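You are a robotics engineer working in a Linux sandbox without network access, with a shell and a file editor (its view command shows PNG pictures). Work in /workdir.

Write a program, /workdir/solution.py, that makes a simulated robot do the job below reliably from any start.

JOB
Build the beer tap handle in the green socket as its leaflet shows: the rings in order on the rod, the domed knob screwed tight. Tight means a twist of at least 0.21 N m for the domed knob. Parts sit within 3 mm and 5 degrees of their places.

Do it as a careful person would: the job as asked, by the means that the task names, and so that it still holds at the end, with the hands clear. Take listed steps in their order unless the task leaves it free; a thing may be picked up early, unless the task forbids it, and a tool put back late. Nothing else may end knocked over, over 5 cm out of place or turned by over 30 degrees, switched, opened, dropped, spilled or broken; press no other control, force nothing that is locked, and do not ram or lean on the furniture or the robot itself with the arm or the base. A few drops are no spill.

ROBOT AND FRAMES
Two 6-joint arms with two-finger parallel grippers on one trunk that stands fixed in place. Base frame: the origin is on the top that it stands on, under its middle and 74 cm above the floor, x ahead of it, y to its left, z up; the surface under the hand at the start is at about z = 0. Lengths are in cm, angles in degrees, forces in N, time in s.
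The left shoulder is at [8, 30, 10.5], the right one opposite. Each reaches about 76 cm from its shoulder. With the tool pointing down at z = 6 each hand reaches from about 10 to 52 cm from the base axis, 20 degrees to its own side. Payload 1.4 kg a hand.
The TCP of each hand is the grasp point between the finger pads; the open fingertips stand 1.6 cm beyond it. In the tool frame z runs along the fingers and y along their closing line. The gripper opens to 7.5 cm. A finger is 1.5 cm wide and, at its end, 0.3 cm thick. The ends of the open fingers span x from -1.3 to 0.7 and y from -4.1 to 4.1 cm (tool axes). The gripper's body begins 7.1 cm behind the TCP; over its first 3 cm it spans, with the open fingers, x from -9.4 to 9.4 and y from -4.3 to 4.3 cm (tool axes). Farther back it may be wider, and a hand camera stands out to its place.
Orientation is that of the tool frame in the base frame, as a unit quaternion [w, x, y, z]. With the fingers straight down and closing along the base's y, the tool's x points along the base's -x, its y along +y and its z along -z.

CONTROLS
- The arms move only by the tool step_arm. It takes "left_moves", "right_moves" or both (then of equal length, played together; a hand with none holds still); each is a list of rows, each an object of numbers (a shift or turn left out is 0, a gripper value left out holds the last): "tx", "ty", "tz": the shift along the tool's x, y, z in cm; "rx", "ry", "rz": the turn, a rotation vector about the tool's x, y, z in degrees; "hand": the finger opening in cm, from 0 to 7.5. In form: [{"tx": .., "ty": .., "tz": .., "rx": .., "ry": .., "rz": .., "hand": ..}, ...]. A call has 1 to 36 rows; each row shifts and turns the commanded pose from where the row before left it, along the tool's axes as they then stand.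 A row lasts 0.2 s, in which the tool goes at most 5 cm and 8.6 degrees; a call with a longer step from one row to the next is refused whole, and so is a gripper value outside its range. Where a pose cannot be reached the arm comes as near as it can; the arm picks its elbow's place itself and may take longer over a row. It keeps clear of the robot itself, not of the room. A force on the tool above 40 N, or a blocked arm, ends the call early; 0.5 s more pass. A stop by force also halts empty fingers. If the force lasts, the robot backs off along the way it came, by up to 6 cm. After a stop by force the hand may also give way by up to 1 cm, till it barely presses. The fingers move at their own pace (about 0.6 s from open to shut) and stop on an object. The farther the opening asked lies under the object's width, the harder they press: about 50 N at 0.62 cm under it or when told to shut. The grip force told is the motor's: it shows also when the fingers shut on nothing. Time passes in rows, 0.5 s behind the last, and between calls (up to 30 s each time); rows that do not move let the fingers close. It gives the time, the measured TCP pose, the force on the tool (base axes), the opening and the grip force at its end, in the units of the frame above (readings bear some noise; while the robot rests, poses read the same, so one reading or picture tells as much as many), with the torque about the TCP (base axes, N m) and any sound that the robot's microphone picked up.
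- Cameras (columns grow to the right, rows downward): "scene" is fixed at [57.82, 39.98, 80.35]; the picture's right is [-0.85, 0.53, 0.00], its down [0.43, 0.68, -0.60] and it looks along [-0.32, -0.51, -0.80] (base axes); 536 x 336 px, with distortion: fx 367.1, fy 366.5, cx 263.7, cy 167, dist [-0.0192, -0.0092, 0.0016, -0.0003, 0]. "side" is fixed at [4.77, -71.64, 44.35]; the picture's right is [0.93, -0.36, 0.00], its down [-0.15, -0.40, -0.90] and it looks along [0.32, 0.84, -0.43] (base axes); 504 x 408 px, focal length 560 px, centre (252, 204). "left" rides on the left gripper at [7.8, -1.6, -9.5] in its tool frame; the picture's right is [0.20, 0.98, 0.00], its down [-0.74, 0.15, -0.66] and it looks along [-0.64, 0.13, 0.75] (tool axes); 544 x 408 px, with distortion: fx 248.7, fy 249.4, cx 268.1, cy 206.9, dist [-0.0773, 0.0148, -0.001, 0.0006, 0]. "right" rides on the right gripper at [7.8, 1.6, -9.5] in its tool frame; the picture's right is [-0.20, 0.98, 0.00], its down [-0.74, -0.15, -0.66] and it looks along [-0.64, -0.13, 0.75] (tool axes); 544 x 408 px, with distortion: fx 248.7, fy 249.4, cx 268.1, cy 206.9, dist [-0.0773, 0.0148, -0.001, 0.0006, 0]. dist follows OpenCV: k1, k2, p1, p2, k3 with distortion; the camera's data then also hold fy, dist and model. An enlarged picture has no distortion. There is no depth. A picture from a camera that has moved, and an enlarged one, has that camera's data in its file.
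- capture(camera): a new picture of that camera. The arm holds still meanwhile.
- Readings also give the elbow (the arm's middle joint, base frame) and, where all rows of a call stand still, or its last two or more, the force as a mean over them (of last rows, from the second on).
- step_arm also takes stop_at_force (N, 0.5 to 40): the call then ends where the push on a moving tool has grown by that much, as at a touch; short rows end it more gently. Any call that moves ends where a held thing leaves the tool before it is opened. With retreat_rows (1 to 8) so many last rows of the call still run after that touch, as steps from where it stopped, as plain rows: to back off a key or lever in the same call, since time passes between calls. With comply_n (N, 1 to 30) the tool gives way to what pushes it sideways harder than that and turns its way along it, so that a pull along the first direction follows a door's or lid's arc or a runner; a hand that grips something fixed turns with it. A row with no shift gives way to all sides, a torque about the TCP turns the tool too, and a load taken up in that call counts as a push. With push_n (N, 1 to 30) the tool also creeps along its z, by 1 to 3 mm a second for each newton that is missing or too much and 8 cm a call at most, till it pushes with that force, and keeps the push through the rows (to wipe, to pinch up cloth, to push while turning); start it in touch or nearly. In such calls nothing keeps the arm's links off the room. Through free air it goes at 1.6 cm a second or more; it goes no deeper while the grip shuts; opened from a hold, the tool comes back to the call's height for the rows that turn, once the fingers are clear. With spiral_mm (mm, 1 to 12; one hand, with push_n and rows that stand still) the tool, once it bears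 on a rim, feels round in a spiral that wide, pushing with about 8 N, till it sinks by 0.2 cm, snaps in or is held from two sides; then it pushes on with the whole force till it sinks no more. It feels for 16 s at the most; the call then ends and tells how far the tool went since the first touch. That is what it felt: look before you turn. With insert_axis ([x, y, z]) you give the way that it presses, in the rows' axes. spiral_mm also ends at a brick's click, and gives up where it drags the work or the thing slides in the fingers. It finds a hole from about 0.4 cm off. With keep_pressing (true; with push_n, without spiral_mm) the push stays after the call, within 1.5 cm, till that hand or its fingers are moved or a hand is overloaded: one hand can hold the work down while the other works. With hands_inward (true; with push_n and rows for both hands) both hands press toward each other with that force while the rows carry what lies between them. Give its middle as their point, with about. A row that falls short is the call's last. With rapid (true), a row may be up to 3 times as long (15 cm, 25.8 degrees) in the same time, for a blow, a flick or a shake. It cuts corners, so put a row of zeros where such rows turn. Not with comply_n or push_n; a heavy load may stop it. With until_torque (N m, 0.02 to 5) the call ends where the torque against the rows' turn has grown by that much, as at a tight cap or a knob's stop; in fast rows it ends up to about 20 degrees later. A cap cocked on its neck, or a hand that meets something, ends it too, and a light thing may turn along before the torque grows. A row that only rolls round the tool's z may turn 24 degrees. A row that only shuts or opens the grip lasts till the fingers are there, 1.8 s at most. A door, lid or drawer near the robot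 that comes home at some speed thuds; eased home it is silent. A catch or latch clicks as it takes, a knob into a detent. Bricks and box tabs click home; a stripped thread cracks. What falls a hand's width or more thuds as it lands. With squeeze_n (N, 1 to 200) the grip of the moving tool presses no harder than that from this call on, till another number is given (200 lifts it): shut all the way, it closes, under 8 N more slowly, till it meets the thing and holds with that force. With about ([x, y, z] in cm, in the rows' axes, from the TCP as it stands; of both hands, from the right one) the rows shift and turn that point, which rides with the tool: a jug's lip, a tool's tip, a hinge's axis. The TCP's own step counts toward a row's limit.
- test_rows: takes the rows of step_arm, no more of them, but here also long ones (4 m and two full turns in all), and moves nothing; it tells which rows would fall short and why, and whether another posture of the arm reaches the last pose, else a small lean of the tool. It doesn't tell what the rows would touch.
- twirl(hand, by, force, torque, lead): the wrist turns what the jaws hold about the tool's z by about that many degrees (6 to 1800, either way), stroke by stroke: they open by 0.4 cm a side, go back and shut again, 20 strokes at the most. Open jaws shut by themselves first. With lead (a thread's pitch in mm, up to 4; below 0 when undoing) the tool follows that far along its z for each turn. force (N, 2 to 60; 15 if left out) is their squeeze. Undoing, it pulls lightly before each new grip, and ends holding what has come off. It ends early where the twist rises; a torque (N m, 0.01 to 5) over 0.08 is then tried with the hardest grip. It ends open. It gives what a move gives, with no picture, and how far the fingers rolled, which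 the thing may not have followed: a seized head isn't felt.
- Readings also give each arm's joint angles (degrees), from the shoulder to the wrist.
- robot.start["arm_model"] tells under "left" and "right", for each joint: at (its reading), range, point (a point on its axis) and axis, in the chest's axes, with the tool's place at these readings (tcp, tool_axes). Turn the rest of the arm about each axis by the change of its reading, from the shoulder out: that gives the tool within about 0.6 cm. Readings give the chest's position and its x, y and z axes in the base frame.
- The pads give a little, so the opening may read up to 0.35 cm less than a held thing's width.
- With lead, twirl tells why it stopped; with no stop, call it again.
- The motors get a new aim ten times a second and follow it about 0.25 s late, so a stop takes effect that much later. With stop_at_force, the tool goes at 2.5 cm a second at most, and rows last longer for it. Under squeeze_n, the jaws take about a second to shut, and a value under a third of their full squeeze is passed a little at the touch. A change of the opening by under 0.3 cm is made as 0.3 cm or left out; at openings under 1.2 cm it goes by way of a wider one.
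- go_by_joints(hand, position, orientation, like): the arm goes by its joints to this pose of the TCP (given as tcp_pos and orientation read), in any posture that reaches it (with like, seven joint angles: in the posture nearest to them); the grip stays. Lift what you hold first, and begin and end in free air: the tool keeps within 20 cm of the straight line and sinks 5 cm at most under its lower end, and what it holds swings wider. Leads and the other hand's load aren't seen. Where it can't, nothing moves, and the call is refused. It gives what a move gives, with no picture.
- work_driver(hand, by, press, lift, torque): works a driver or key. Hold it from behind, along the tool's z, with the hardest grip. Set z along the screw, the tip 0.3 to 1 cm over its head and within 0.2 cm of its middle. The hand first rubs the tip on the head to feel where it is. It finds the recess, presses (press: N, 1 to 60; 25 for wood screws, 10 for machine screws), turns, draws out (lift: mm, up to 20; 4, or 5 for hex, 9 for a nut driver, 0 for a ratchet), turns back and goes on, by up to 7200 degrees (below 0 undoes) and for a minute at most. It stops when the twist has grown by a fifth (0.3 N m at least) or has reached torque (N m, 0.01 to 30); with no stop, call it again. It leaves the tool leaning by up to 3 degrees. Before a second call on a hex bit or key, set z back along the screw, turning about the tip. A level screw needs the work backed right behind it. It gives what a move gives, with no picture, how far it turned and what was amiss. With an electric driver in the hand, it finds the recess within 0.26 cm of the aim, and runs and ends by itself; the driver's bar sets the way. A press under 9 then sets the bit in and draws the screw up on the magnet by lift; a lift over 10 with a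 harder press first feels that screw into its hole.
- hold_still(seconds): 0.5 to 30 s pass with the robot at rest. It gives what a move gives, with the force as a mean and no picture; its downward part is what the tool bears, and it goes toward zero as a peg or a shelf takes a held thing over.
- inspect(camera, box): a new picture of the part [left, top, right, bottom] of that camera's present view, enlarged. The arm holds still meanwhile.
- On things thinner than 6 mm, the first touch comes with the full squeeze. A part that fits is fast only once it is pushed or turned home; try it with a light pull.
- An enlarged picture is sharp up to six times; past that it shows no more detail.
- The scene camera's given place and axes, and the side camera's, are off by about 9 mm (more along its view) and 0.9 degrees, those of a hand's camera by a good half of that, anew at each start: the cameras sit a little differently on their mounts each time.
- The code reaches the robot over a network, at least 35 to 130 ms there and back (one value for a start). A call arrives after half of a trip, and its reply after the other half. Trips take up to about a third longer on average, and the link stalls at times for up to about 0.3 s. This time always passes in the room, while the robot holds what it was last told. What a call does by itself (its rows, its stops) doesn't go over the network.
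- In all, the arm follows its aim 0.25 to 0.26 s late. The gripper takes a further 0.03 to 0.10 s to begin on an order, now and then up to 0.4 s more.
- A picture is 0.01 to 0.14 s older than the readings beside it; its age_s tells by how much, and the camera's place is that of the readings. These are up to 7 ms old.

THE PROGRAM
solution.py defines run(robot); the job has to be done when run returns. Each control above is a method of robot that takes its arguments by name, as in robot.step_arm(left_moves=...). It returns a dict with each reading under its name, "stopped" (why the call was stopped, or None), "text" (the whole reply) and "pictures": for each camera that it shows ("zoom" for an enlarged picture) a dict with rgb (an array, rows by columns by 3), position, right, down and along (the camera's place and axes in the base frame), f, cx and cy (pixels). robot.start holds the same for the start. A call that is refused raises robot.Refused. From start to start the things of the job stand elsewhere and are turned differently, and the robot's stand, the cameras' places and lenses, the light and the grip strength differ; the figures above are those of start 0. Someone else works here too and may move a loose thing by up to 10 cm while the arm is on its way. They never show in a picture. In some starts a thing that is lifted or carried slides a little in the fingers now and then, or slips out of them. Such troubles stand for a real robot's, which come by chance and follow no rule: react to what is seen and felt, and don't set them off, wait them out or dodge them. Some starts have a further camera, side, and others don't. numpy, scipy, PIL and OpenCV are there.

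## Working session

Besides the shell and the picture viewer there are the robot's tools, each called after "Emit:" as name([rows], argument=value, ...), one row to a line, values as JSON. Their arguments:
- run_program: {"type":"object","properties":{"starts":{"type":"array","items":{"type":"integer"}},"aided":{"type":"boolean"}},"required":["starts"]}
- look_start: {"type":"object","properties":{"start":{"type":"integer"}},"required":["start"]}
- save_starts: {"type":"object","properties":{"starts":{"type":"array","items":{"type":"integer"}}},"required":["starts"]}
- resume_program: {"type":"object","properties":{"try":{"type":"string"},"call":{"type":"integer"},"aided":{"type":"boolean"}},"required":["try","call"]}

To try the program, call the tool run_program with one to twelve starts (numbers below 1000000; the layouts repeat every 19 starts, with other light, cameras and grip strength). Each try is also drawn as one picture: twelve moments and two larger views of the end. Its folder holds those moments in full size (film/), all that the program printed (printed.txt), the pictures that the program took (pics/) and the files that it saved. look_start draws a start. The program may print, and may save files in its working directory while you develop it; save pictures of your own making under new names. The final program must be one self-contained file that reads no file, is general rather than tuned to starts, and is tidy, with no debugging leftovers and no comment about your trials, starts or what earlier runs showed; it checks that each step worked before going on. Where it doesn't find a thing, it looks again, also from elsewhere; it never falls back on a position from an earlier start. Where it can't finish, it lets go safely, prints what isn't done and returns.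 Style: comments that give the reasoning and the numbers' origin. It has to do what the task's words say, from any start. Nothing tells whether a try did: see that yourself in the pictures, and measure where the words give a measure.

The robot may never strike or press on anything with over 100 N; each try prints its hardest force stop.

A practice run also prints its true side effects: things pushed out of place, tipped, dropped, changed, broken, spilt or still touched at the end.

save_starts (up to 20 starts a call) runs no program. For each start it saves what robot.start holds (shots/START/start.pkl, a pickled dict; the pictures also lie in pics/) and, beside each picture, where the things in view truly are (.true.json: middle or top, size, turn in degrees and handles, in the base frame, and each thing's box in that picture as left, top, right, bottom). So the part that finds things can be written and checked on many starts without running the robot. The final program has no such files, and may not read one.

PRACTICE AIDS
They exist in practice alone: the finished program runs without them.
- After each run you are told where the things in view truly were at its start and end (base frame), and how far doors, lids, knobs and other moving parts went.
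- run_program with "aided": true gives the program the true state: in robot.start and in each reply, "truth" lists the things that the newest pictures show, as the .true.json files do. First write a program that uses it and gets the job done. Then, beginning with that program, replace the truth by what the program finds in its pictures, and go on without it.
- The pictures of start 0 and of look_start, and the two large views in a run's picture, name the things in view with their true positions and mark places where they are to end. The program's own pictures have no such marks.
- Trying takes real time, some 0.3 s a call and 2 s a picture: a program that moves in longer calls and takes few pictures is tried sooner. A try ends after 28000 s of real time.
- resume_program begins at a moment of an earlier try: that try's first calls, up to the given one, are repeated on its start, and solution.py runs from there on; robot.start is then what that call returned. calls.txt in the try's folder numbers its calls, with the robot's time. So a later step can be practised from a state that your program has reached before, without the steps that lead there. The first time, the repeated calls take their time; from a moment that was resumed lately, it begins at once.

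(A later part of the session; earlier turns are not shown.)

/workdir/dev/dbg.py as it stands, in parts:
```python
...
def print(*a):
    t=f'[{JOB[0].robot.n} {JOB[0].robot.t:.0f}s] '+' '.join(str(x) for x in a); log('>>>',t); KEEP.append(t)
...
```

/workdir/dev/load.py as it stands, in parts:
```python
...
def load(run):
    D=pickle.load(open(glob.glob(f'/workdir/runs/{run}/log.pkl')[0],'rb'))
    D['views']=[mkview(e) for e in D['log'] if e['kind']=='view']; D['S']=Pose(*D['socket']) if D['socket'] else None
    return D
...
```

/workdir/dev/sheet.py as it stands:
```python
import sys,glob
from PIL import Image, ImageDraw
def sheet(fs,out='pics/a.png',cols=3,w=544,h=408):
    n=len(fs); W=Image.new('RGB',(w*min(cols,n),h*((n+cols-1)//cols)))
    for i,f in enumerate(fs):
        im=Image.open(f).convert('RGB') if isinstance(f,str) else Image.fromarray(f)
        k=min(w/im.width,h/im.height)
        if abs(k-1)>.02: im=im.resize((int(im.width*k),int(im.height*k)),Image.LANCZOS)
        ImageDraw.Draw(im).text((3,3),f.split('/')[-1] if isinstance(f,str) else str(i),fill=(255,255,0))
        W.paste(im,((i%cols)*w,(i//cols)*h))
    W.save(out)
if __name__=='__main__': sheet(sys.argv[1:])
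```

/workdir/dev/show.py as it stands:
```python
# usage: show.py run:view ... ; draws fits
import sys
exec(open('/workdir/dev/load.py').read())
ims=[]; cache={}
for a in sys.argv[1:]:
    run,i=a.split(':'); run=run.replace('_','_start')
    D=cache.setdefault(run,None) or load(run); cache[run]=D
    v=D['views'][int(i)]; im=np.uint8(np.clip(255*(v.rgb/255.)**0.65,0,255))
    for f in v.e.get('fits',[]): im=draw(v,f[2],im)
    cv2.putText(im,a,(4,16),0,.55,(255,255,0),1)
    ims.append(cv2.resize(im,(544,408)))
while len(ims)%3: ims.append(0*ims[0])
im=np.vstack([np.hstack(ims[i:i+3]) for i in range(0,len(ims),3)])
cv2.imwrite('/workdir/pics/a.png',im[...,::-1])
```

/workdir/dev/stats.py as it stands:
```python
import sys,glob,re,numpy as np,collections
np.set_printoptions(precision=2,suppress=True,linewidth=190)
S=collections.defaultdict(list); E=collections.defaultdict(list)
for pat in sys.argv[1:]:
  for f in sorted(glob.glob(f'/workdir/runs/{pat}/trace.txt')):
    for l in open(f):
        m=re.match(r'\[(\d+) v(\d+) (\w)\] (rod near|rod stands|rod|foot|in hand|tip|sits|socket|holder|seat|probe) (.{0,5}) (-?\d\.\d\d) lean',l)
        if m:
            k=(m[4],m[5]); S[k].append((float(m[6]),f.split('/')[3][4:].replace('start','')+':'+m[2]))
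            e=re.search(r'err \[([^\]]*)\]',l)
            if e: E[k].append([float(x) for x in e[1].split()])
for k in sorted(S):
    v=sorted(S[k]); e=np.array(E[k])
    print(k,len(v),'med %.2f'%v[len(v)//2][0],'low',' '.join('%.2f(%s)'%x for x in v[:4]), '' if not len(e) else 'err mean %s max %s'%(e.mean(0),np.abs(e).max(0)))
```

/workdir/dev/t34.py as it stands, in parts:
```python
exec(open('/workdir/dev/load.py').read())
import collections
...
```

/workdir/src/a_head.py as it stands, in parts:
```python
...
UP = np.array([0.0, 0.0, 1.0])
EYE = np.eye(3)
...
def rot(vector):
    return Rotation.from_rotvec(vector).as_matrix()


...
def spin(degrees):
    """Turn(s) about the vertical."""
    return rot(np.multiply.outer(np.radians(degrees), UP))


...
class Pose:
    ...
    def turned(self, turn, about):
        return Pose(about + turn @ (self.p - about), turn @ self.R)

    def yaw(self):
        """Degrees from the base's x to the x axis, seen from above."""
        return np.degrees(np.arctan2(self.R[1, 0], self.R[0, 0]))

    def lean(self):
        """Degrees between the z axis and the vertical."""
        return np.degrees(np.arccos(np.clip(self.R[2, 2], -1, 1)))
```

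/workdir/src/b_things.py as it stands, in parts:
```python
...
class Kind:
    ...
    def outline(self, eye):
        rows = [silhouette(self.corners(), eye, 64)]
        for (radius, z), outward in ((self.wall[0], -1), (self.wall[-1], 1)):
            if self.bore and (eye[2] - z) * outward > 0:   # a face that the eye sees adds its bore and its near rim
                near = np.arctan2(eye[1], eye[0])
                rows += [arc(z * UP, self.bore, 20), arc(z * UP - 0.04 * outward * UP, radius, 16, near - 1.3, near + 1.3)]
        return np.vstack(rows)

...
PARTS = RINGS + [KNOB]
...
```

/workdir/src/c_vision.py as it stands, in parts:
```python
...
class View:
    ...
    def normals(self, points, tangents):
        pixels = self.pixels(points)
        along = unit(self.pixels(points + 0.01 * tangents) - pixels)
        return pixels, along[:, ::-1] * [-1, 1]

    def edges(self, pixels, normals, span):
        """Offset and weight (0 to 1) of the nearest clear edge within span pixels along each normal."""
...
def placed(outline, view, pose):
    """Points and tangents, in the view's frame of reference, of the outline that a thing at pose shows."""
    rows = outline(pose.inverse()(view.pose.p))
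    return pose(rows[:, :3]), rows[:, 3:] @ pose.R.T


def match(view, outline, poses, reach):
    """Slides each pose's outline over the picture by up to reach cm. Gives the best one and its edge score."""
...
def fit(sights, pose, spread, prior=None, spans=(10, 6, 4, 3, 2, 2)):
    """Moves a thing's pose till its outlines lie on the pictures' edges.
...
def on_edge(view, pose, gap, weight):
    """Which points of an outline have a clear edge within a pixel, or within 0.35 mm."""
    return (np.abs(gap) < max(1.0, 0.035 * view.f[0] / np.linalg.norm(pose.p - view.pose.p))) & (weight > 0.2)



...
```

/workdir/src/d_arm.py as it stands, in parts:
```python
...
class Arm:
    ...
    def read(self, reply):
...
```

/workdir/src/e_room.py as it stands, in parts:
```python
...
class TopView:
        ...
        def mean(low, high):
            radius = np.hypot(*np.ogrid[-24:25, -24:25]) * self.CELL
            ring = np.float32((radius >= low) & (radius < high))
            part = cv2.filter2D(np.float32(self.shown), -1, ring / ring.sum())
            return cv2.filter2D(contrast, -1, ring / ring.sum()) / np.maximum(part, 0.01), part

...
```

Emit:
run_program(starts=[38,44,48,49,50,51,52,53,55,56], aided=true)

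```text
start 38: the program ran to its end; ended at 884 s after 646 calls; force stops 0; side effects: none; picture: runs/024_start38/film.png
truly, at the start (base frame, cm): core rod middle [43.0, -17.0, 8.6], turned -70.0 degrees; brown foot ring middle [47.5, 15.1, 1.1], turned -168.0 degrees; pale ring middle [30.0, -23.8, 0.8], turned 115.0 degrees; red cone ring middle [34.4, -16.8, 1.2], turned 39.0 degrees; black ring middle [37.5, 13.4, 0.8], turned 108.0 degrees; label barrel middle [45.2, 6.8, 1.5], turned 135.0 degrees; oak shoulder ring middle [33.5, 5.3, 0.8], turned -136.0 degrees; domed knob middle [46.0, 20.6, 1.6], turned -18.0 degrees; wide green sleeve middle [41.5, 29.0, 3.8], turned 90.0 degrees; red sleeve middle [34.5, 38.0, 3.8], turned 90.0 degrees; black thumb nut middle [37.5, 51.0, 12.5], turned -90.0 degrees; clamp washer middle [37.5, 51.0, 10.7], turned 90.0 degrees; worn sleeve middle [37.5, 51.0, 6.2], turned 90.0 degrees; pale slat middle [21.9, -40.6, 2.3], turned 0.0 degrees; handle peg middle [39.0, -53.3, 3.2], turned -90.0 degrees; pale slat middle [21.9, -44.8, 2.3], turned 0.0 degrees
truly, at the end (base frame, cm): core rod middle [37.5, -5.0, 9.2], turned -33.0 degrees; brown foot ring middle [37.5, -5.0, 5.1], turned 174.0 degrees; pale ring middle [37.5, -5.0, 7.0], turned 142.0 degrees; red cone ring middle [37.6, -5.0, 9.0], turned 50.0 degrees; black ring middle [37.5, -5.0, 10.9], turned 88.0 degrees; label barrel middle [37.5, -5.0, 13.2], turned 145.0 degrees; oak shoulder ring middle [37.5, -5.0, 15.5], turned -160.0 degrees; domed knob middle [37.5, -5.0, 17.9], turned -47.0 degrees; pale slat middle [21.9, -40.6, 2.3], turned 0.0 degrees; red sleeve middle [34.5, 38.0, 3.8], turned 90.0 degrees; black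 thumb nut middle [37.5, 51.0, 12.5], turned -90.0 degrees; pale slat middle [21.9, -44.8, 2.3], turned 0.0 degrees; clamp washer middle [37.5, 51.0, 10.7], turned 90.0 degrees; pale slat middle [21.9, -49.0, 2.3], turned 0.0 degrees; worn sleeve middle [37.5, 51.0, 6.2], turned 90.0 degrees; pale slat middle [21.9, -53.2, 2.3], turned 0.0 degrees
[641 875s] The knob is tight: 0.39 N m, where 0.21 are asked.
[645 879s] The tap handle is built. cpu 16

start 44: the program ran to its end; ended at 321 s after 290 calls; force stops 0; side effects: none; picture: runs/024_start44/film.png
truly, at the start (base frame, cm): core rod middle [38.0, -22.0, 8.6], turned -70.0 degrees; brown foot ring middle [26.1, 5.8, 1.1], turned -169.0 degrees; pale ring middle [26.7, -28.9, 0.8], turned -130.0 degrees; red cone ring middle [40.0, 6.0, 1.2], turned -96.0 degrees; black ring middle [13.8, -23.0, 0.8], turned -142.0 degrees; label barrel middle [26.6, 13.2, 1.5], turned -22.0 degrees; oak shoulder ring middle [38.8, -3.6, 0.8], turned -115.0 degrees; domed knob middle [18.1, -10.3, 1.6], turned 63.0 degrees; wide green sleeve middle [36.5, 24.0, 3.8], turned 90.0 degrees; red sleeve middle [29.5, 33.0, 3.8], turned 90.0 degrees; black thumb nut middle [32.5, 46.0, 12.5], turned -90.0 degrees; clamp washer middle [32.5, 46.0, 10.7], turned 90.0 degrees; worn sleeve middle [32.5, 46.0, 6.2], turned 90.0 degrees; leaflet middle [57.3, -14.2, 13.3], turned -88.0 degrees; leaflet middle [56.9, 46.0, 13.3], turned -90.0 degrees; pale slat middle [16.9, -45.5, 2.3], turned 0.0 degrees
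truly, at the end (base frame, cm): core rod middle [32.5, -10.0, 9.2], turned -30.0 degrees; brown foot ring middle [32.5, -9.9, 5.1], turned 167.0 degrees; pale ring middle [32.5, -10.0, 7.0], turned -72.0 degrees; red cone ring middle [32.5, -10.0, 9.0], turned -105.0 degrees; black ring middle [13.8, -23.0, 0.8], turned -142.0 degrees; label barrel middle [26.6, 13.2, 1.5], turned -22.0 degrees; oak shoulder ring middle [38.8, -3.6, 0.8], turned -115.0 degrees; domed knob middle [18.1, -10.3, 1.6], turned 63.0 degrees; black thumb nut middle [32.5, 46.0, 12.5], turned -90.0 degrees; clamp washer middle [32.5, 46.0, 10.7], turned 90.0 degrees; red sleeve middle [29.5, 33.0, 3.8], turned 90.0 degrees; worn sleeve middle [32.5, 46.0, 6.2], turned 90.0 degrees; pale slat middle [16.9, -45.5, 2.3], turned 0.0 degrees; pale slat middle [16.9, -49.8, 2.3], turned 0.0 degrees; wide green sleeve middle [36.5, 24.0, 3.8], turned 90.0 degrees; pale slat middle [16.9, -54.0, 2.3], turned 0.0 degrees
[252 276s] Trouble with the black ring: the left arm finds no free way.
[258 283s] Trouble with the black ring: the left arm finds no free way.
[264 290s] Trouble with the black ring: the left arm finds no free way.
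[270 298s] Trouble with the black ring: the left arm finds no free way.
[276 305s] Trouble with the black ring: the left arm finds no free way.
[282 312s] Trouble with the black ring: the left arm finds no free way.
[286 317s] Giving up: the black ring did not get to its place in 6 tries. Not done: black ring, label barrel, oak shoulder ring, domed knob. cpu 17

start 48: the program ran to its end; ended at 737 s after 560 calls; force stops 0; side effects: none; picture: runs/024_start48/film.png
truly, at the start (base frame, cm): core rod middle [43.0, -17.0, 8.6], turned -70.0 degrees; brown foot ring middle [31.4, -12.8, 1.1], turned 75.0 degrees; pale ring middle [23.0, -25.6, 0.8], turned 41.0 degrees; red cone ring middle [23.8, 5.4, 1.2], turned -137.0 degrees; black ring middle [30.7, -30.7, 0.8], turned -123.0 degrees; label barrel middle [36.4, 5.7, 1.5], turned -54.0 degrees; oak shoulder ring middle [32.1, -23.2, 0.8], turned -88.0 degrees; domed knob middle [24.1, -9.7, 1.6], turned 137.0 degrees; wide green sleeve middle [41.5, 29.0, 3.8], turned 90.0 degrees; red sleeve middle [34.5, 38.0, 3.8], turned 90.0 degrees; clamp washer middle [37.5, 51.0, 10.7], turned 90.0 degrees; worn sleeve middle [37.5, 51.0, 6.2], turned 90.0 degrees; pale slat middle [21.9, -40.6, 2.3], turned 0.0 degrees; handle peg middle [39.0, -53.3, 3.2], turned -90.0 degrees; pale slat middle [21.9, -44.8, 2.3], turned 0.0 degrees; pale slat middle [21.9, -49.0, 2.3], turned 0.0 degrees
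truly, at the end (base frame, cm): core rod middle [37.5, -5.0, 9.2], turned -33.0 degrees; brown foot ring middle [37.4, -5.0, 5.1], turned -25.0 degrees; pale ring middle [37.5, -5.0, 7.0], turned 8.0 degrees; red cone ring middle [37.5, -5.0, 9.0], turned 111.0 degrees; black ring middle [37.5, -5.0, 10.9], turned -127.0 degrees; label barrel middle [37.5, -5.0, 13.2], turned 170.0 degrees; oak shoulder ring middle [37.4, -5.0, 15.5], turned -178.0 degrees; domed knob middle [37.5, -5.0, 17.9], turned 119.0 degrees; pale slat middle [21.9, -40.6, 2.3], turned 0.0 degrees; red sleeve middle [34.5, 38.0, 3.8], turned 90.0 degrees; pale slat middle [21.9, -44.8, 2.3], turned 0.0 degrees; pale slat middle [21.9, -49.0, 2.3], turned 0.0 degrees; pale slat middle [21.9, -53.2, 2.3], turned 0.0 degrees; wide green sleeve middle [41.5, 29.0, 3.8], turned 90.0 degrees; red slat middle [21.9, -57.4, 2.3], turned 0.0 degrees; handle peg middle [39.0, -53.3, 3.2], turned -90.0 degrees
[555 729s] The knob is tight: 0.37 N m, where 0.21 are asked.
[559 733s] The tap handle is built. cpu 12

start 49: the program ran to its end; ended at 764 s after 605 calls; force stops 0; side effects: none; picture: runs/024_start49/film.png
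truly, at the start (base frame, cm): core rod middle [38.0, -17.0, 8.6], turned -70.0 degrees; brown foot ring middle [34.4, 5.7, 1.1], turned 85.0 degrees; pale ring middle [40.2, 13.0, 0.8], turned 18.0 degrees; red cone ring middle [28.6, 11.4, 1.2], turned 144.0 degrees; black ring middle [42.3, -29.3, 0.8], turned -78.0 degrees; label barrel middle [18.1, -1.0, 1.5], turned -57.0 degrees; oak shoulder ring middle [41.5, -5.8, 0.8], turned -30.0 degrees; domed knob middle [28.1, 19.3, 1.6], turned 59.0 degrees; wide green sleeve middle [36.5, 29.0, 3.8], turned 90.0 degrees; red sleeve middle [29.5, 38.0, 3.8], turned 90.0 degrees; black thumb nut middle [32.5, 51.0, 12.5], turned -90.0 degrees; clamp washer middle [32.5, 51.0, 10.7], turned 90.0 degrees; worn sleeve middle [32.5, 51.0, 6.2], turned 90.0 degrees; handle peg middle [34.0, -53.2, 3.2], turned -90.0 degrees; pale slat middle [16.9, -40.5, 2.4], turned 0.0 degrees; leaflet middle [56.9, 51.0, 13.3], turned -90.0 degrees
truly, at the end (base frame, cm): core rod middle [32.5, -5.0, 9.2], turned -32.0 degrees; brown foot ring middle [32.5, -5.0, 5.1], turned -69.0 degrees; pale ring middle [32.6, -5.0, 7.0], turned -137.0 degrees; red cone ring middle [32.5, -5.0, 9.0], turned -26.0 degrees; black ring middle [32.6, -5.0, 10.9], turned 173.0 degrees; label barrel middle [32.6, -5.0, 13.2], turned 122.0 degrees; oak shoulder ring middle [32.5, -5.0, 15.5], turned 154.0 degrees; domed knob middle [32.5, -5.0, 17.9], turned 18.0 degrees; black thumb nut middle [32.5, 51.0, 12.5], turned -90.0 degrees; red sleeve middle [29.5, 38.0, 3.8], turned 90.0 degrees; clamp washer middle [32.5, 51.0, 10.7], turned 90.0 degrees; pale slat middle [16.9, -40.5, 2.7], turned 0.0 degrees; wide green sleeve middle [36.5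, 29.0, 3.8], turned 90.0 degrees; worn sleeve middle [32.5, 51.0, 6.2], turned 90.0 degrees; pale slat middle [16.9, -44.7, 2.3], turned 0.0 degrees; pale slat middle [16.9, -48.9, 2.3], turned 0.0 degrees
[600 755s] The knob is tight: 0.35 N m, where 0.21 are asked.
[604 759s] The tap handle is built. cpu 15

start 50: the program ran to its end; ended at 753 s after 602 calls; force stops 0; side effects: none; picture: runs/024_start50/film.png
truly, at the start (base frame, cm): core rod middle [43.0, -22.0, 8.6], turned -70.0 degrees; brown foot ring middle [19.6, -9.1, 1.1], turned 11.0 degrees; pale ring middle [46.7, -13.4, 0.8], turned -100.0 degrees; red cone ring middle [41.2, 10.6, 1.2], turned 143.0 degrees; black ring middle [39.9, 2.8, 0.8], turned -153.0 degrees; label barrel middle [32.6, 2.2, 1.5], turned 73.0 degrees; oak shoulder ring middle [27.4, -32.2, 0.8], turned 83.0 degrees; domed knob middle [24.0, 4.8, 1.6], turned 89.0 degrees; wide green sleeve middle [41.5, 24.0, 3.8], turned 90.0 degrees; red sleeve middle [34.5, 33.0, 3.8], turned 90.0 degrees; black thumb nut middle [37.5, 46.0, 12.5], turned -90.0 degrees; clamp washer middle [37.5, 46.0, 10.7], turned 90.0 degrees; worn sleeve middle [37.5, 46.0, 6.2], turned 90.0 degrees; pale slat middle [21.9, -45.5, 2.3], turned 0.0 degrees; leaflet middle [61.9, 46.0, 13.3], turned -90.0 degrees; pale slat middle [21.9, -49.8, 2.3], turned 0.0 degrees
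truly, at the end (base frame, cm): core rod middle [37.5, -10.0, 9.2], turned -33.0 degrees; brown foot ring middle [37.5, -10.0, 5.1], turned -13.0 degrees; pale ring middle [37.5, -10.0, 7.0], turned -85.0 degrees; red cone ring middle [37.5, -10.0, 9.0], turned 124.0 degrees; black ring middle [37.5, -10.1, 10.9], turned -159.0 degrees; label barrel middle [37.5, -10.1, 13.2], turned 51.0 degrees; oak shoulder ring middle [37.5, -10.0, 15.5], turned 133.0 degrees; domed knob middle [37.5, -10.0, 17.9], turned 52.0 degrees; black thumb nut middle [37.5, 46.0, 12.5], turned -90.0 degrees; clamp washer middle [37.5, 46.0, 10.7], turned 90.0 degrees; red sleeve middle [34.5, 33.0, 3.8], turned 90.0 degrees; pale slat middle [21.9, -45.5, 2.3], turned 0.0 degrees; worn sleeve middle [37.5, 46.0, 6.2], turned 90.0 degrees; pale slat middle [21.9, -49.8, 2.3], turned 0.0 degrees; pale slat middle [21.9, -54.0, 2.3], turned 0.0 degrees; wide green sleeve middle [41.5, 24.0, 3.8], turned 90.0 degrees
[597 746s] The knob is tight: 0.34 N m, where 0.21 are asked.
[601 750s] The tap handle is built. cpu 15

start 51: the program ran to its end; ended at 789 s after 601 calls; force stops 0; side effects: none; picture: runs/024_start51/film.png
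truly, at the start (base frame, cm): core rod middle [43.0, -17.0, 8.6], turned -70.0 degrees; brown foot ring middle [46.0, -9.2, 1.1], turned 33.0 degrees; pale ring middle [25.7, -3.9, 0.8], turned 168.0 degrees; red cone ring middle [37.1, 11.4, 1.2], turned -139.0 degrees; black ring middle [26.0, -18.3, 0.8], turned 151.0 degrees; label barrel middle [18.3, 2.5, 1.5], turned -26.0 degrees; oak shoulder ring middle [35.5, -15.4, 0.8], turned 121.0 degrees; domed knob middle [27.1, 11.5, 1.6], turned 28.0 degrees; wide green sleeve middle [41.5, 29.0, 3.8], turned 90.0 degrees; red sleeve middle [34.5, 38.0, 3.8], turned 90.0 degrees; worn sleeve middle [37.5, 51.0, 6.2], turned 90.0 degrees; pale slat middle [21.9, -40.6, 2.3], turned 0.0 degrees; handle peg middle [39.0, -53.3, 3.2], turned -90.0 degrees; pale slat middle [21.9, -44.8, 2.3], turned 0.0 degrees; pale slat middle [21.9, -49.0, 2.3], turned 0.0 degrees; handle peg middle [39.0, -58.8, 3.2], turned -90.0 degrees
truly, at the end (base frame, cm): core rod middle [37.5, -5.0, 9.2], turned -33.0 degrees; brown foot ring middle [37.5, -5.0, 5.1], turned 68.0 degrees; pale ring middle [37.5, -5.0, 7.0], turned 149.0 degrees; red cone ring middle [37.5, -5.0, 9.0], turned -159.0 degrees; black ring middle [37.5, -5.0, 10.9], turned 160.0 degrees; label barrel middle [37.5, -5.0, 13.2], turned -46.0 degrees; oak shoulder ring middle [37.5, -5.0, 15.5], turned 137.0 degrees; domed knob middle [37.5, -5.0, 17.9], turned -7.0 degrees; red sleeve middle [34.5, 38.0, 3.8], turned 90.0 degrees; pale slat middle [21.9, -40.6, 2.3], turned 0.0 degrees; pale slat middle [21.9, -44.8, 2.3], turned 0.0 degrees; pale slat middle [21.9, -49.0, 2.3], turned 0.0 degrees; wide green sleeve middle [41.5, 29.0, 3.8], turned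 90.0 degrees; pale slat middle [21.9, -53.2, 2.3], turned 0.0 degrees; handle peg middle [39.0, -53.3, 3.2], turned -90.0 degrees; red slat middle [21.9, -57.4, 2.3], turned 0.0 degrees
[596 781s] The knob is tight: 0.36 N m, where 0.21 are asked.
[600 785s] The tap handle is built. cpu 13

start 52: the program ran to its end; ended at 717 s after 569 calls; force stops 0; side effects: none; picture: runs/024_start52/film.png
truly, at the start (base frame, cm): core rod middle [38.0, -22.0, 8.6], turned -70.0 degrees; brown foot ring middle [35.3, -2.0, 1.1], turned -99.0 degrees; pale ring middle [29.2, -36.7, 0.8], turned -28.0 degrees; red cone ring middle [22.2, 15.5, 1.2], turned -143.0 degrees; black ring middle [42.5, 1.9, 0.8], turned 17.0 degrees; label barrel middle [41.0, -13.3, 1.5], turned -32.0 degrees; oak shoulder ring middle [30.2, -20.6, 0.8], turned -118.0 degrees; domed knob middle [27.6, 0.2, 1.6], turned -169.0 degrees; wide green sleeve middle [36.5, 24.0, 3.8], turned 90.0 degrees; red sleeve middle [29.5, 33.0, 3.8], turned 90.0 degrees; black thumb nut middle [32.5, 46.0, 12.5], turned -90.0 degrees; clamp washer middle [32.5, 46.0, 10.7], turned 90.0 degrees; worn sleeve middle [32.5, 46.0, 6.2], turned 90.0 degrees; leaflet middle [56.9, 46.0, 13.3], turned -90.0 degrees; leaflet middle [56.9, -10.0, 13.3], turned -90.0 degrees; pale slat middle [16.9, -45.5, 2.3], turned 0.0 degrees
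truly, at the end (base frame, cm): core rod middle [32.5, -10.0, 9.2], turned -33.0 degrees; brown foot ring middle [32.5, -10.0, 5.1], turned -102.0 degrees; pale ring middle [32.5, -10.0, 7.0], turned 25.0 degrees; red cone ring middle [32.5, -10.0, 9.0], turned 180.0 degrees; black ring middle [32.5, -10.0, 10.9], turned 54.0 degrees; label barrel middle [32.5, -10.0, 13.2], turned 40.0 degrees; oak shoulder ring middle [32.5, -10.0, 15.5], turned -104.0 degrees; domed knob middle [32.5, -10.0, 17.9], turned 162.0 degrees; black thumb nut middle [32.5, 46.0, 12.5], turned -90.0 degrees; clamp washer middle [32.5, 46.0, 10.7], turned 90.0 degrees; red sleeve middle [29.5, 33.0, 3.8], turned 90.0 degrees; worn sleeve middle [32.5, 46.0, 6.2], turned 90.0 degrees; pale slat middle [16.9, -45.5, 2.3], turned 0.0 degrees; wide green sleeve middle [36.5, 24.0, 3.8], turned 90.0 degrees; pale slat middle [16.9, -49.8, 2.3], turned 0.0 degrees; pale slat middle [16.9, -54.0, 2.3], turned 0.0 degrees
[564 710s] The knob is tight: 0.47 N m, where 0.21 are asked.
[568 714s] The tap handle is built. cpu 11

start 53: the program ran to its end; ended at 766 s after 617 calls; force stops 0; side effects: none; picture: runs/024_start53/film.png
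truly, at the start (base frame, cm): core rod middle [43.2, -32.0, 8.6], turned -72.0 degrees; brown foot ring middle [32.1, -4.8, 1.1], turned 115.0 degrees; pale ring middle [48.1, -25.3, 0.8], turned -103.0 degrees; red cone ring middle [40.2, 0.8, 1.2], turned 52.0 degrees; black ring middle [44.4, -9.0, 0.8], turned 143.0 degrees; label barrel middle [22.3, -26.1, 1.5], turned 43.0 degrees; oak shoulder ring middle [27.7, -38.0, 0.8], turned -174.0 degrees; domed knob middle [48.4, 10.1, 1.6], turned -78.0 degrees; black thumb nut middle [37.5, 36.0, 12.5], turned -90.0 degrees; clamp washer middle [37.5, 36.0, 10.7], turned 90.0 degrees; worn sleeve middle [37.5, 36.0, 6.2], turned 90.0 degrees; red sleeve middle [34.5, 23.0, 3.8], turned 90.0 degrees; wide green sleeve middle [41.5, 14.0, 3.8], turned 90.0 degrees; leaflet middle [61.9, 36.0, 13.3], turned -90.0 degrees; leaflet middle [62.1, -21.3, 13.3], turned -88.0 degrees; pale slat middle [21.9, -55.6, 2.3], turned 0.0 degrees
truly, at the end (base frame, cm): core rod middle [37.5, -20.0, 9.2], turned -33.0 degrees; brown foot ring middle [37.5, -20.0, 5.1], turned 83.0 degrees; pale ring middle [37.5, -20.0, 7.0], turned -99.0 degrees; red cone ring middle [37.5, -20.0, 9.0], turned 25.0 degrees; black ring middle [37.5, -20.1, 10.9], turned 127.0 degrees; label barrel middle [37.6, -20.0, 13.2], turned 70.0 degrees; oak shoulder ring middle [37.6, -20.0, 15.5], turned -138.0 degrees; domed knob middle [37.5, -20.0, 17.9], turned -157.0 degrees; red sleeve middle [34.5, 23.0, 3.8], turned 90.0 degrees; pale slat middle [21.9, -55.6, 2.3], turned 0.0 degrees; pale slat middle [21.9, -59.8, 2.3], turned 0.0 degrees; wide green sleeve middle [41.5, 14.0, 3.8], turned 90.0 degrees; pale slat middle [21.9, -64.0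, 2.3], turned 0.0 degrees; leaflet middle [61.9, 36.0, 13.3], turned -90.0 degrees; pale slat middle [21.9, -68.2, 2.3], turned 0.0 degrees; handle peg middle [39.0, -68.3, 3.2], turned -90.0 degrees
[612 760s] The knob is tight: 0.36 N m, where 0.21 are asked.
[616 763s] The tap handle is built. cpu 19

start 55: the program ran to its end; ended at 608 s after 658 calls; force stops 0; side effects: none; picture: runs/024_start55/film.png
truly, at the start (base frame, cm): core rod middle [28.0, -22.0, 8.6], turned -70.0 degrees; brown foot ring middle [18.6, -27.3, 1.1], turned 32.0 degrees; pale ring middle [18.8, -20.6, 0.8], turned 148.0 degrees; red cone ring middle [15.6, 8.6, 1.2], turned -76.0 degrees; black ring middle [27.9, -32.0, 0.8], turned -74.0 degrees; label barrel middle [17.8, 1.0, 1.5], turned -15.0 degrees; oak shoulder ring middle [11.9, -6.3, 0.8], turned -94.0 degrees; domed knob middle [25.8, 7.9, 1.6], turned 9.0 degrees; wide green sleeve middle [26.5, 24.0, 3.8], turned 90.0 degrees; red sleeve middle [19.5, 33.0, 3.8], turned 90.0 degrees; black thumb nut middle [22.5, 46.0, 12.5], turned -90.0 degrees; clamp washer middle [22.5, 46.0, 10.7], turned 90.0 degrees; worn sleeve middle [22.5, 46.0, 6.2], turned 90.0 degrees; leaflet middle [46.9, 46.0, 13.3], turned -90.0 degrees; leaflet middle [47.4, -13.5, 13.3], turned -90.0 degrees; pale slat middle [6.9, -45.6, 2.3], turned 0.0 degrees
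truly, at the end (base frame, cm): core rod middle [22.5, -10.0, 9.2], turned -90.0 degrees; brown foot ring middle [19.3, -35.9, 1.1], turned 79.0 degrees; pale ring middle [18.8, -20.6, 0.8], turned 148.0 degrees; red cone ring middle [15.6, 8.6, 1.2], turned -76.0 degrees; black ring middle [27.9, -32.0, 0.8], turned -74.0 degrees; label barrel middle [17.8, 1.0, 1.5], turned -15.0 degrees; oak shoulder ring middle [11.9, -6.3, 0.8], turned -94.0 degrees; domed knob middle [25.8, 7.9, 1.6], turned 9.0 degrees; black thumb nut middle [22.5, 46.0, 12.5], turned -90.0 degrees; clamp washer middle [22.5, 46.0, 10.7], turned 90.0 degrees; red sleeve middle [19.5, 33.0, 3.8], turned 90.0 degrees; worn sleeve middle [22.5, 46.0, 6.2], turned 90.0 degrees; wide green sleeve middle [26.5, 24.0, 3.8], turned 90.0 degrees; handle peg middle [24.0, -58.3, 3.2], turned -90.0 degrees; pale slat middle [6.9, -45.6, 2.3], turned 0.0 degrees; leaflet middle [46.9, 46.0, 13.3], turned -90.0 degrees
[200 213s] Trouble with the brown foot ring: the brown foot ring keeps changing its place.
[289 290s] Trouble with the brown foot ring: the brown foot ring keeps changing its place.
[377 365s] Trouble with the brown foot ring: the brown foot ring keeps changing its place.
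[465 440s] Trouble with the brown foot ring: the brown foot ring keeps changing its place.
[557 518s] Trouble with the brown foot ring: the brown foot ring keeps changing its place.
[649 597s] Trouble with the brown foot ring: the brown foot ring keeps changing its place.
[653 601s] Giving up: the brown foot ring did not get to its place in 6 tries. Not done: brown foot ring, pale ring, red cone ring, black ring, label barrel, oak shoulder ring, domed knob. cpu 25

start 56: the program ran to its end; ended at 678 s after 546 calls; force stops 0; side effects: none; picture: runs/024_start56/film.png
truly, at the start (base frame, cm): core rod middle [38.0, -22.0, 8.6], turned -70.0 degrees; brown foot ring middle [31.8, -0.3, 1.1], turned 149.0 degrees; pale ring middle [29.6, -32.4, 0.8], turned -123.0 degrees; red cone ring middle [21.8, -14.1, 1.2], turned -144.0 degrees; black ring middle [37.9, -35.6, 0.8], turned 172.0 degrees; label barrel middle [31.2, 7.0, 1.5], turned 79.0 degrees; oak shoulder ring middle [30.4, -22.8, 0.8], turned 10.0 degrees; domed knob middle [40.9, -13.6, 1.6], turned 40.0 degrees; wide green sleeve middle [36.5, 24.0, 3.8], turned 90.0 degrees; red sleeve middle [29.5, 33.0, 3.8], turned 90.0 degrees; black thumb nut middle [32.5, 46.0, 12.5], turned -90.0 degrees; clamp washer middle [32.5, 46.0, 10.7], turned 90.0 degrees; worn sleeve middle [32.5, 46.0, 6.2], turned 90.0 degrees; leaflet middle [55.1, -17.5, 13.3], turned -89.0 degrees; leaflet middle [56.9, 46.0, 13.3], turned -90.0 degrees; pale slat middle [16.9, -45.5, 2.3], turned 0.0 degrees
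truly, at the end (base frame, cm): core rod middle [32.5, -10.0, 9.2], turned -33.0 degrees; brown foot ring middle [32.5, -10.0, 5.1], turned 124.0 degrees; pale ring middle [32.5, -10.0, 7.0], turned -81.0 degrees; red cone ring middle [32.5, -10.0, 9.0], turned -136.0 degrees; black ring middle [32.5, -10.0, 10.9], turned -142.0 degrees; label barrel middle [32.5, -10.0, 13.2], turned 58.0 degrees; oak shoulder ring middle [32.5, -10.0, 15.5], turned 27.0 degrees; domed knob middle [32.5, -10.0, 17.9], turned 37.0 degrees; black thumb nut middle [32.5, 46.0, 12.5], turned -90.0 degrees; clamp washer middle [32.5, 46.0, 10.7], turned 90.0 degrees; red sleeve middle [29.5, 33.0, 3.8], turned 90.0 degrees; worn sleeve middle [32.5, 46.0, 6.2], turned 90.0 degrees; pale slat middle [16.9, -45.5, 2.3], turned 0.0 degrees; pale slat middle [16.9, -49.8, 2.3], turned 0.0 degrees; wide green sleeve middle [36.5, 24.0, 3.8], turned 90.0 degrees; pale slat middle [16.9, -54.0, 2.3], turned 0.0 degrees
[541 671s] The knob is tight: 0.36 N m, where 0.21 are asked.
[545 674s] The tap handle is built. cpu 12
```

```bash
cd /workdir; python3 dev/stats.py '024_*' | grep -v holder | cut -c1-150; grep -E "approach|put_down" runs/024_start55/trace.txt | head -8; grep -c STOP runs/024_*/trace.txt | tr '\n' ' '; grep -h SOUND runs/02[014]_*/trace.txt | head; for s in 38 49 50 51 53; do echo $s; grep -E "approach" runs/024_start$s/trace.txt | awk '{printf "%s %s %s %s| ",$5,$6,$(NF-1),$NF}'; echo; done
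```

```text
('foot', '') 20 med 0.88 low 0.74(55:55) 0.76(55:56) 0.82(56:45) 0.84(38:46) err mean [-0.01 -0.04 -0.08] max [0.27 0.22 0.22]
('in hand', 'black') 16 med 0.92 low 0.82(38:64) 0.82(49:68) 0.82(50:75) 0.82(53:87) err mean [ 0.04 -0.06 -0.01] max [0.31 0.19 0.13]
('in hand', 'brown') 43 med 0.82 low 0.72(50:62) 0.72(55:95) 0.73(48:49) 0.73(53:75) err mean [-0.02 -0.08  0.08] max [0.16 0.17 0.21]
('in hand', 'domed') 19 med 0.84 low 0.75(49:81) 0.75(49:82) 0.77(50:89) 0.78(38:83) err mean [-0.02 -0.11 -0.12] max [0.61 0.75 2.21]
('in hand', 'label') 19 med 0.83 low 0.58(49:72) 0.75(50:80) 0.75(56:66) 0.76(53:91) err mean [-0.06 -0.08  0.05] max [0.22 0.24 0.14]
('in hand', 'oak s') 17 med 0.82 low 0.77(56:69) 0.78(48:70) 0.78(49:77) 0.79(51:80) err mean [-0.06 -0.02  0.02] max [0.16 0.23 0.11]
('in hand', 'pale ') 20 med 0.85 low 0.53(38:56) 0.68(52:48) 0.72(53:79) 0.74(51:55) err mean [-0.05 -0.03  0.01] max [0.15 0.27 0.12]
('in hand', 'red c') 19 med 0.88 low 0.73(49:64) 0.74(49:65) 0.77(44:57) 0.79(51:59) err mean [ 0.02 -0.06  0.02] max [0.29 0.23 0.21]
('rod', '') 10 med 0.84 low 0.56(44:32) 0.56(55:48) 0.64(51:40) 0.71(56:33) err mean [ 0.03 -0.08 -0.01] max [0.47 0.14 0.12]
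('rod near', '') 20 med 0.86 low 0.69(44:47) 0.75(55:57) 0.78(53:70) 0.79(44:44) err mean [-0.05 -0.09 -0.  ] max [0.24 0.23 0.17]
('sits', 'black') 8 med 0.83 low 0.78(49:70) 0.80(50:77) 0.81(53:89) 0.82(38:66) err mean [-0.01 -0.01 -0.01] max [0.08 0.11 0.06]
('sits', 'brown') 9 med 0.84 low 0.78(51:53) 0.79(50:64) 0.82(48:51) 0.84(44:51) err mean [-0.04 -0.07 -0.03] max [0.16 0.17 0.1 ]
('sits', 'domed') 8 med 0.89 low 0.66(38:87) 0.71(50:91) 0.74(48:76) 0.79(49:83) err mean [-0.01 -0.03 -0.03] max [0.1  0.13 0.09]
('sits', 'label') 8 med 0.83 low 0.76(50:82) 0.76(52:62) 0.79(48:68) 0.79(49:75) err mean [-0.09 -0.1  -0.  ] max [0.21 0.19 0.05]
('sits', 'oak s') 10 med 0.78 low 0.51(50:86) 0.54(53:97) 0.62(53:98) 0.71(51:81) err mean [-0.04 -0.04 -0.05] max [0.16 0.19 0.12]
('sits', 'pale ') 9 med 0.83 low 0.79(50:69) 0.79(53:81) 0.82(49:62) 0.83(48:55) err mean [-0.1  -0.08  0.02] max [0.23 0.22 0.07]
('sits', 'red c') 9 med 0.84 low 0.81(51:61) 0.82(49:66) 0.82(50:73) 0.83(38:62) err mean [-0.02 -0.07 -0.01] max [0.14 0.19 0.05]
('socket', '') 163 med 0.89 low 0.45(49:48) 0.47(55:2) 0.53(44:12) 0.78(38:6) 
('tip', 'black') 8 med 0.97 low 0.91(38:65) 0.91(53:88) 0.94(51:64) 0.95(49:69) 
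('tip', 'brown') 9 med 0.94 low 0.80(44:50) 0.89(51:52) 0.91(38:53) 0.91(53:76) 
('tip', 'domed') 8 med 0.86 low 0.78(48:75) 0.83(51:84) 0.84(50:90) 0.86(49:82) 
('tip', 'label') 11 med 0.97 low 0.91(38:69) 0.91(50:81) 0.92(51:76) 0.95(53:92) 
('tip', 'oak s') 9 med 0.95 low 0.91(48:71) 0.94(51:80) 0.94(52:65) 0.94(52:66) 
('tip', 'pale ') 11 med 0.97 low 0.89(44:54) 0.91(49:60) 0.94(49:61) 0.95(51:56) 
('tip', 'red c') 10 med 0.95 low 0.83(44:59) 0.86(44:58) 0.92(48:58) 0.92(53:84) 
[123 135s] -- approach right brown foot ring -30 0
[131 148s] -- put_down right brown foot ring 
[142 162s] -- approach right brown foot ring 33 10
[154 173s] -- put_down right brown foot ring 
[165 181s] -- approach right brown foot ring 33 10
[173 189s] -- put_down right brown foot ring 
[184 197s] -- approach right brown foot ring 33 10
[192 205s] -- put_down right brown foot ring 
runs/024_start38/trace.txt:0 runs/024_start44/trace.txt:0 runs/024_start48/trace.txt:0 runs/024_start49/trace.txt:0 runs/024_start50/trace.txt:0 runs/024_start51/trace.txt:0 runs/024_start52/trace.txt:0 runs/024_start53/trace.txt:0 runs/024_start55/trace.txt:0 runs/024_start56/trace.txt:0 38
left brown -45 25| right brown 66 25| right pale 16 25| right red 26 25| right black 55 25| right label 24 25| right oak 58 25| left domed -23 10| right domed 53 25| left domed -17 25| right domed 51 25| 
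49
right brown 53 25| right pale 53 25| right red 63 25| right black 2 25| right label 69 25| right oak -24 25| right domed 67 25| 
50
right brown 59 25| right pale 19 25| right red 50 25| right black 35 25| right label 52 25| right oak -19 25| right domed 64 25| 
51
right brown 6 25| right pale 51 25| right red 53 25| right black 26 25| right label 69 25| right label 53 25| right oak 14 25| right domed 62 25| 
53
right brown 45 25| right pale 12 25| right red 43 25| right black 29 25| right label -13 25| right oak -22 25| right domed 90 42| right domed 43 25| 
```

```bash
cd /workdir && sed -n '/approach left domed/,/knob h/p' runs/024_start38/trace.txt | cut -c1-140; grep -h -B3 -A3 "v72 r\] in hand label" runs/024_start49/trace.txt | cut -c1-140;  grep -h -B4 -A4 "v56 r\] in hand pale" runs/024_start38/trace.txt | cut -c1-140; python3 dev/show.py 024_49:72 024_38:56 024_50:86 024_53:97 024_44:32 024_55:48
```

```text
[366 412s] -- approach left domed knob -23 10
[369 v75 l] recognise domed 0.95 lean 0.0 yaw 0 odd 0.2 at [ 8.21 25.49  0.09] err [-0.09 -0.18  0.09] t0
   sink 0.35 of 0.50..0.50 F[ 3.8 -1.2  2.8]
[375 v76 l] in hand domed 0.80 lean 1.1 yaw -23 at [ 8.19 25.51  3.79] err [ 0.02 -0.06  0.09] t1
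[375 424s] -- put_down left domed knob 
   sink 0.62 of 0.30..1.80 F[-1.3  1.1  5.4]
[384 435s] -- search   12
[386 438s] -- approach right domed knob 53 25
[389 v77 r] recognise domed 0.22 lean 0.0 yaw -0 odd 3.8 at [ 4.16 18.24 -0.1 ] err [-5.86 -3.64 -0.1 ] t0
[389 447s] -- search   12
[392 v79 r] recognise domed 0.80 lean 0.0 yaw 0 odd 0.0 at [ 9.92 21.94 -0.1 ] err [-0.1   0.06 -0.1 ] t0
[393 v80 r] recognise domed 0.30 lean 0.0 yaw 0 odd 9.9 at [-2.78  3.06  0.05] err [-12.8  -18.82   0.05] t0
[394 v81 r] recognise domed 0.03 lean 0.0 yaw 0 odd 4.2 at [-12.71   8.16   0.01] err [-22.73 -13.73   0.01] t0
[396 458s] -- approach left domed knob -17 25
[399 v82 l] recognise domed 0.94 lean 0.0 yaw -0 odd 0.1 at [ 9.99 21.61  0.02] err [-0.04 -0.27  0.02] t0
   sink 0.47 of 0.50..0.50 F[0.4 1.1 2.2]
[405 v83 l] in hand domed 0.78 lean 0.3 yaw -17 at [ 9.78 21.69  3.93] err [-0.05 -0.1   0.13] t1
[405 469s] -- put_down left domed knob 
   sink 0.62 of 0.30..1.80 F[-0.3 -0.2  6.7]
[414 480s] -- search   12
[416 483s] -- approach right domed knob 51 25
[419 v84 r] recognise domed 0.97 lean 0.0 yaw -0 odd 0.8 at [ 4.32 16.57 -0.1 ] err [ 0.06 -0.16 -0.1 ] t0
   sink 0.46 of 0.50..0.50 F[1.1 0.4 1. ]
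[424 v85 r] in hand domed 0.86 lean 0.1 yaw 51 at [ 4.16 16.48  3.47] err [-0.11 -0.05 -0.13] t1
[426 v86 r] in hand domed 0.84 lean 0.5 yaw 40 at [-0.05  0.19 19.51] err [-0.04 -0.1  -0.09] t1
[426 v86 r] tip domed 0.89 lean 0.0 yaw 40 at [-0.09 -0.16 17.38]
   sink 0.79 of 0.00..1.50 F[1.8 2.4 4.6]
[440] knob h 16.98 T 0.07 F [-3.8 -4.1 -2.6] w 3.08
[293 298s] -- approach right label barrel 69 25
[296 v71 r] recognise label 0.80 lean 0.1 yaw -0 odd 0.2 at [-14.52   3.75  -0.03] err [-0.05  0.   -0.03] t0
   sink 0.26 of 0.50..0.50 F[1.  0.1 1.5]
[305 v72 r] in hand label 0.58 lean 11.5 yaw 70 at [-14.4    3.6    4.25] err [0.19 0.23 0.12] t0
[307 v73 r] in hand label 0.92 lean 11.5 yaw 45 at [ 0.11 -0.2  19.41] err [-0.01 -0.21  0.08] t11
[307 v73 r] tip label 0.98 lean 0.1 yaw 46 at [ 0.07 -0.14 17.39]
   sink 0.26 of 0.00..2.60 F[-0.4 -1.6  1.2]
[175 207s] -- search   12
[176 207s] -- approach right pale ring 16 25
[179 v55 r] recognise pale  0.90 lean 0.0 yaw 0 odd 0.1 at [ -7.39 -19.02  -0.  ] err [-0.04 -0.16 -0.  ] t0
   sink 0.30 of 0.50..0.50 F[0.1 0.1 2.4]
[188 v56 r] in hand pale  0.53 lean 3.0 yaw 16 at [ -7.4  -19.     4.29] err [-0.    0.05 -0.11] t0
[190 v57 r] in hand pale  0.85 lean 4.3 yaw 40 at [ 0.1   0.16 19.34] err [-0.15  0.02 -0.06] t4
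[190 v57 r] tip pale  0.98 lean 0.0 yaw 40 at [-0.13  0.01 17.38]
   sink 2.48 of 0.00..2.60 F[3.2 1.4 2.6]
   sink 9.03 of 2.60..9.20 F[1.6 1.7 1. ]
```

View /workdir/pics/a.png

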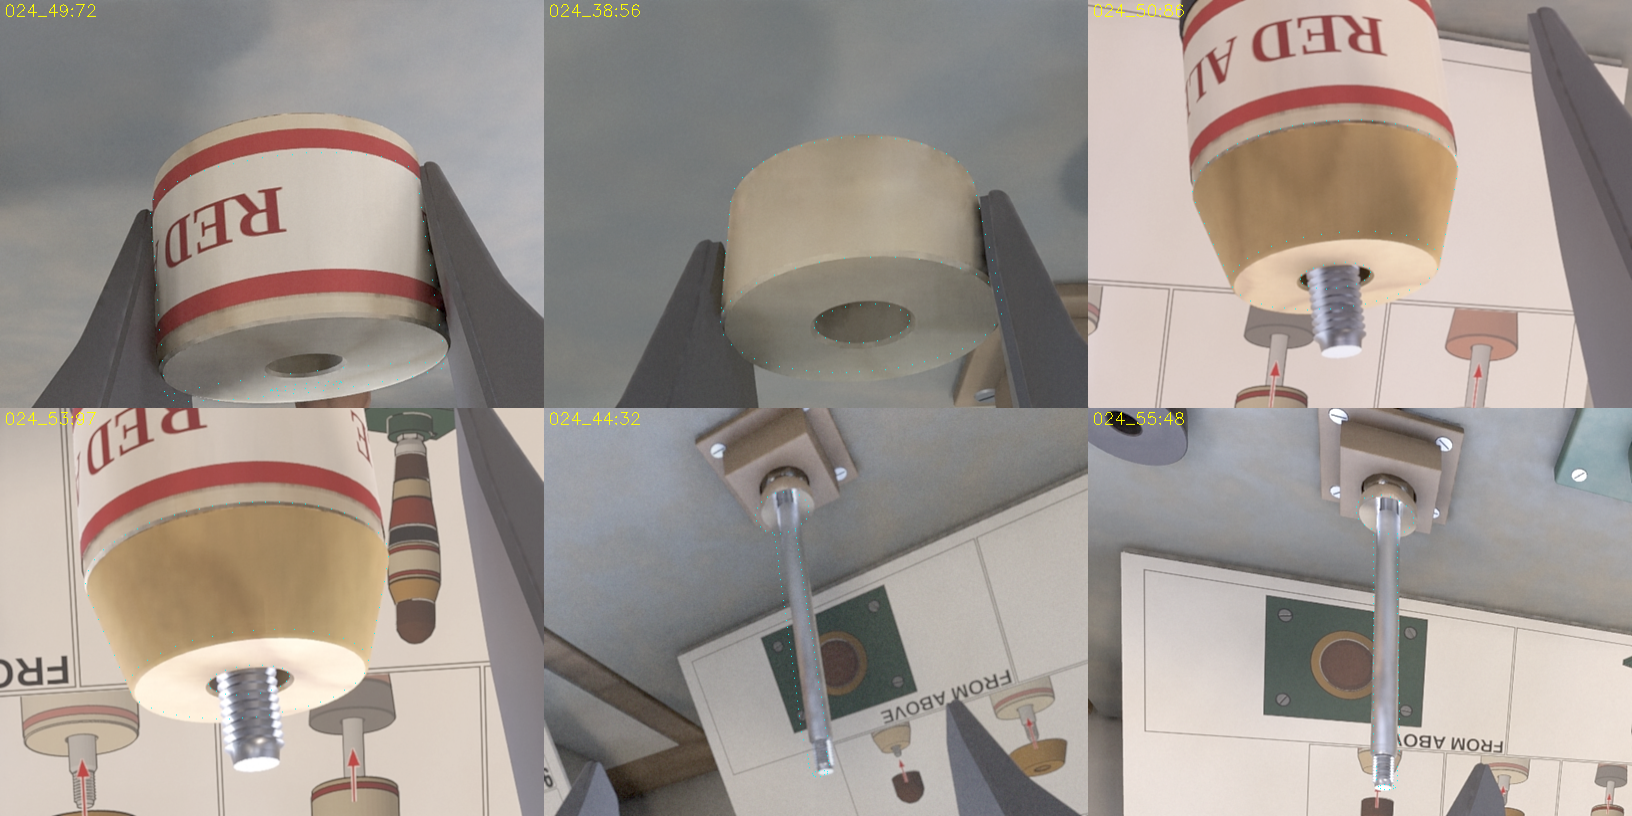

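```bash
cd /workdir && cat > dev/t35.py <<'E'
exec(open('/workdir/dev/load.py').read())
import collections
S=collections.defaultdict(list)
def upper(k):
    def f(eye):
        r=k.outline(eye); return r[(r[:,2]>0.2*k.height)]
    return f
def loc(view,outline,poses,reach,spread,spans): return fit([(view,outline)],match(view,outline,poses,reach)[0],spread,poses[0],spans)
A_=(10,6,4,3,2,2); B_=(18,14,10,8,6,4,3,2,2)
for run in sorted(glob.glob('runs/02[014]_*')):
    D=load(run[5:]); top=4.0; Z={}
    for k in PARTS: Z[k.name]=top; top+=k.height
    K={k.name:k for k in PARTS}; sp=D['S'].p
    for i,v in enumerate(D['views']):
        for f in v.e.get('fits',[]):
            if f[0]=='sits':
                def test(k,z,o,spans):
                    seat=Pose(sp+z*UP,EYE)
                    p,s=loc(v,o(k),[seat],0.4,[0.1,0.1,0.3,0.01,0.01,0.001],spans)
                    s2=on_edge(v,p,*v.edges(*v.normals(*placed(upper(k),v,p)),3)).mean()
                    return s2,PARTS.index(k),p.p[2]-Z[k.name]
                k=K[f[1]]; n=PARTS.index(k)+1
                for nm,o,spn in (('full A',lambda k:k.outline,A_),('full B',lambda k:k.outline,B_),('up A',upper,A_),('up B',upper,B_)):
                    S[nm+' sits'].append(test(k,Z[k.name],o,spn))
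                    if n<7: S[nm+' absent'].append(test(PARTS[n],Z[PARTS[n].name],o,spn))
            if f[0]=='in hand':
                k=K[f[1]]; T=Pose(*v.e['tool']); e=Pose(f[3][0]+[.1,-.05,.1],spin(Pose(*f[3]).yaw())); pivot=e(.8*UP)
                poses=[e.turned(rot(np.radians(s)*T.R[:,1]),pivot) for s in (0,-6,6,-12,12)]; v.hidden[:]=0
                for nm,spn in(('hand A',A_),('hand B',B_)):
                    p,s=loc(v,k.outline,poses,1.0,[0.2,0.1,0.1,0.02,0.06,0.001],spn); S[nm].append((s,PARTS.index(k),p.lean()))
for k,v in sorted(S.items()):
    v=np.array(sorted(v,reverse='absent' in k)); print(k,len(v),'median %.2f'%np.median(v[:,0]),'worst',v[:6,0],v[:6,1],'max',np.abs(v[:,2]).max().round(2))
E
python3 dev/t35.py
```

```text
full A absent 110 median 0.08 worst [0.37 0.29 0.26 0.26 0.25 0.24] [6. 5. 6. 6. 1. 6.] max 0.5
full A sits 126 median 0.82 worst [0.51 0.54 0.62 0.66 0.66 0.67] [5. 5. 5. 6. 6. 4.] max 0.13
full B absent 110 median 0.08 worst [0.37 0.3  0.27 0.26 0.24 0.24] [6. 5. 1. 6. 6. 6.] max 0.5
full B sits 126 median 0.82 worst [0.54 0.57 0.62 0.66 0.68 0.68] [5. 5. 5. 6. 6. 6.] max 0.13
hand A 291 median 0.83 worst [0.48 0.62 0.65 0.66 0.67 0.67] [4. 1. 4. 1. 0. 0.] max 11.52
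hand B 291 median 0.83 worst [0.51 0.65 0.66 0.7  0.7  0.71] [4. 1. 1. 4. 4. 0.] max 15.13
up A absent 110 median 0.07 worst [0.48 0.38 0.33 0.26 0.25 0.24] [1. 6. 1. 6. 1. 6.] max 0.69
up A sits 126 median 0.83 worst [0.51 0.51 0.55 0.59 0.59 0.59] [4. 4. 4. 4. 4. 4.] max 0.4
up B absent 110 median 0.07 worst [0.51 0.46 0.32 0.31 0.26 0.23] [1. 6. 1. 6. 6. 5.] max 0.66
up B sits 126 median 0.83 worst [0.51 0.51 0.55 0.57 0.57 0.59] [4. 4. 4. 4. 4. 4.] max 0.46
```

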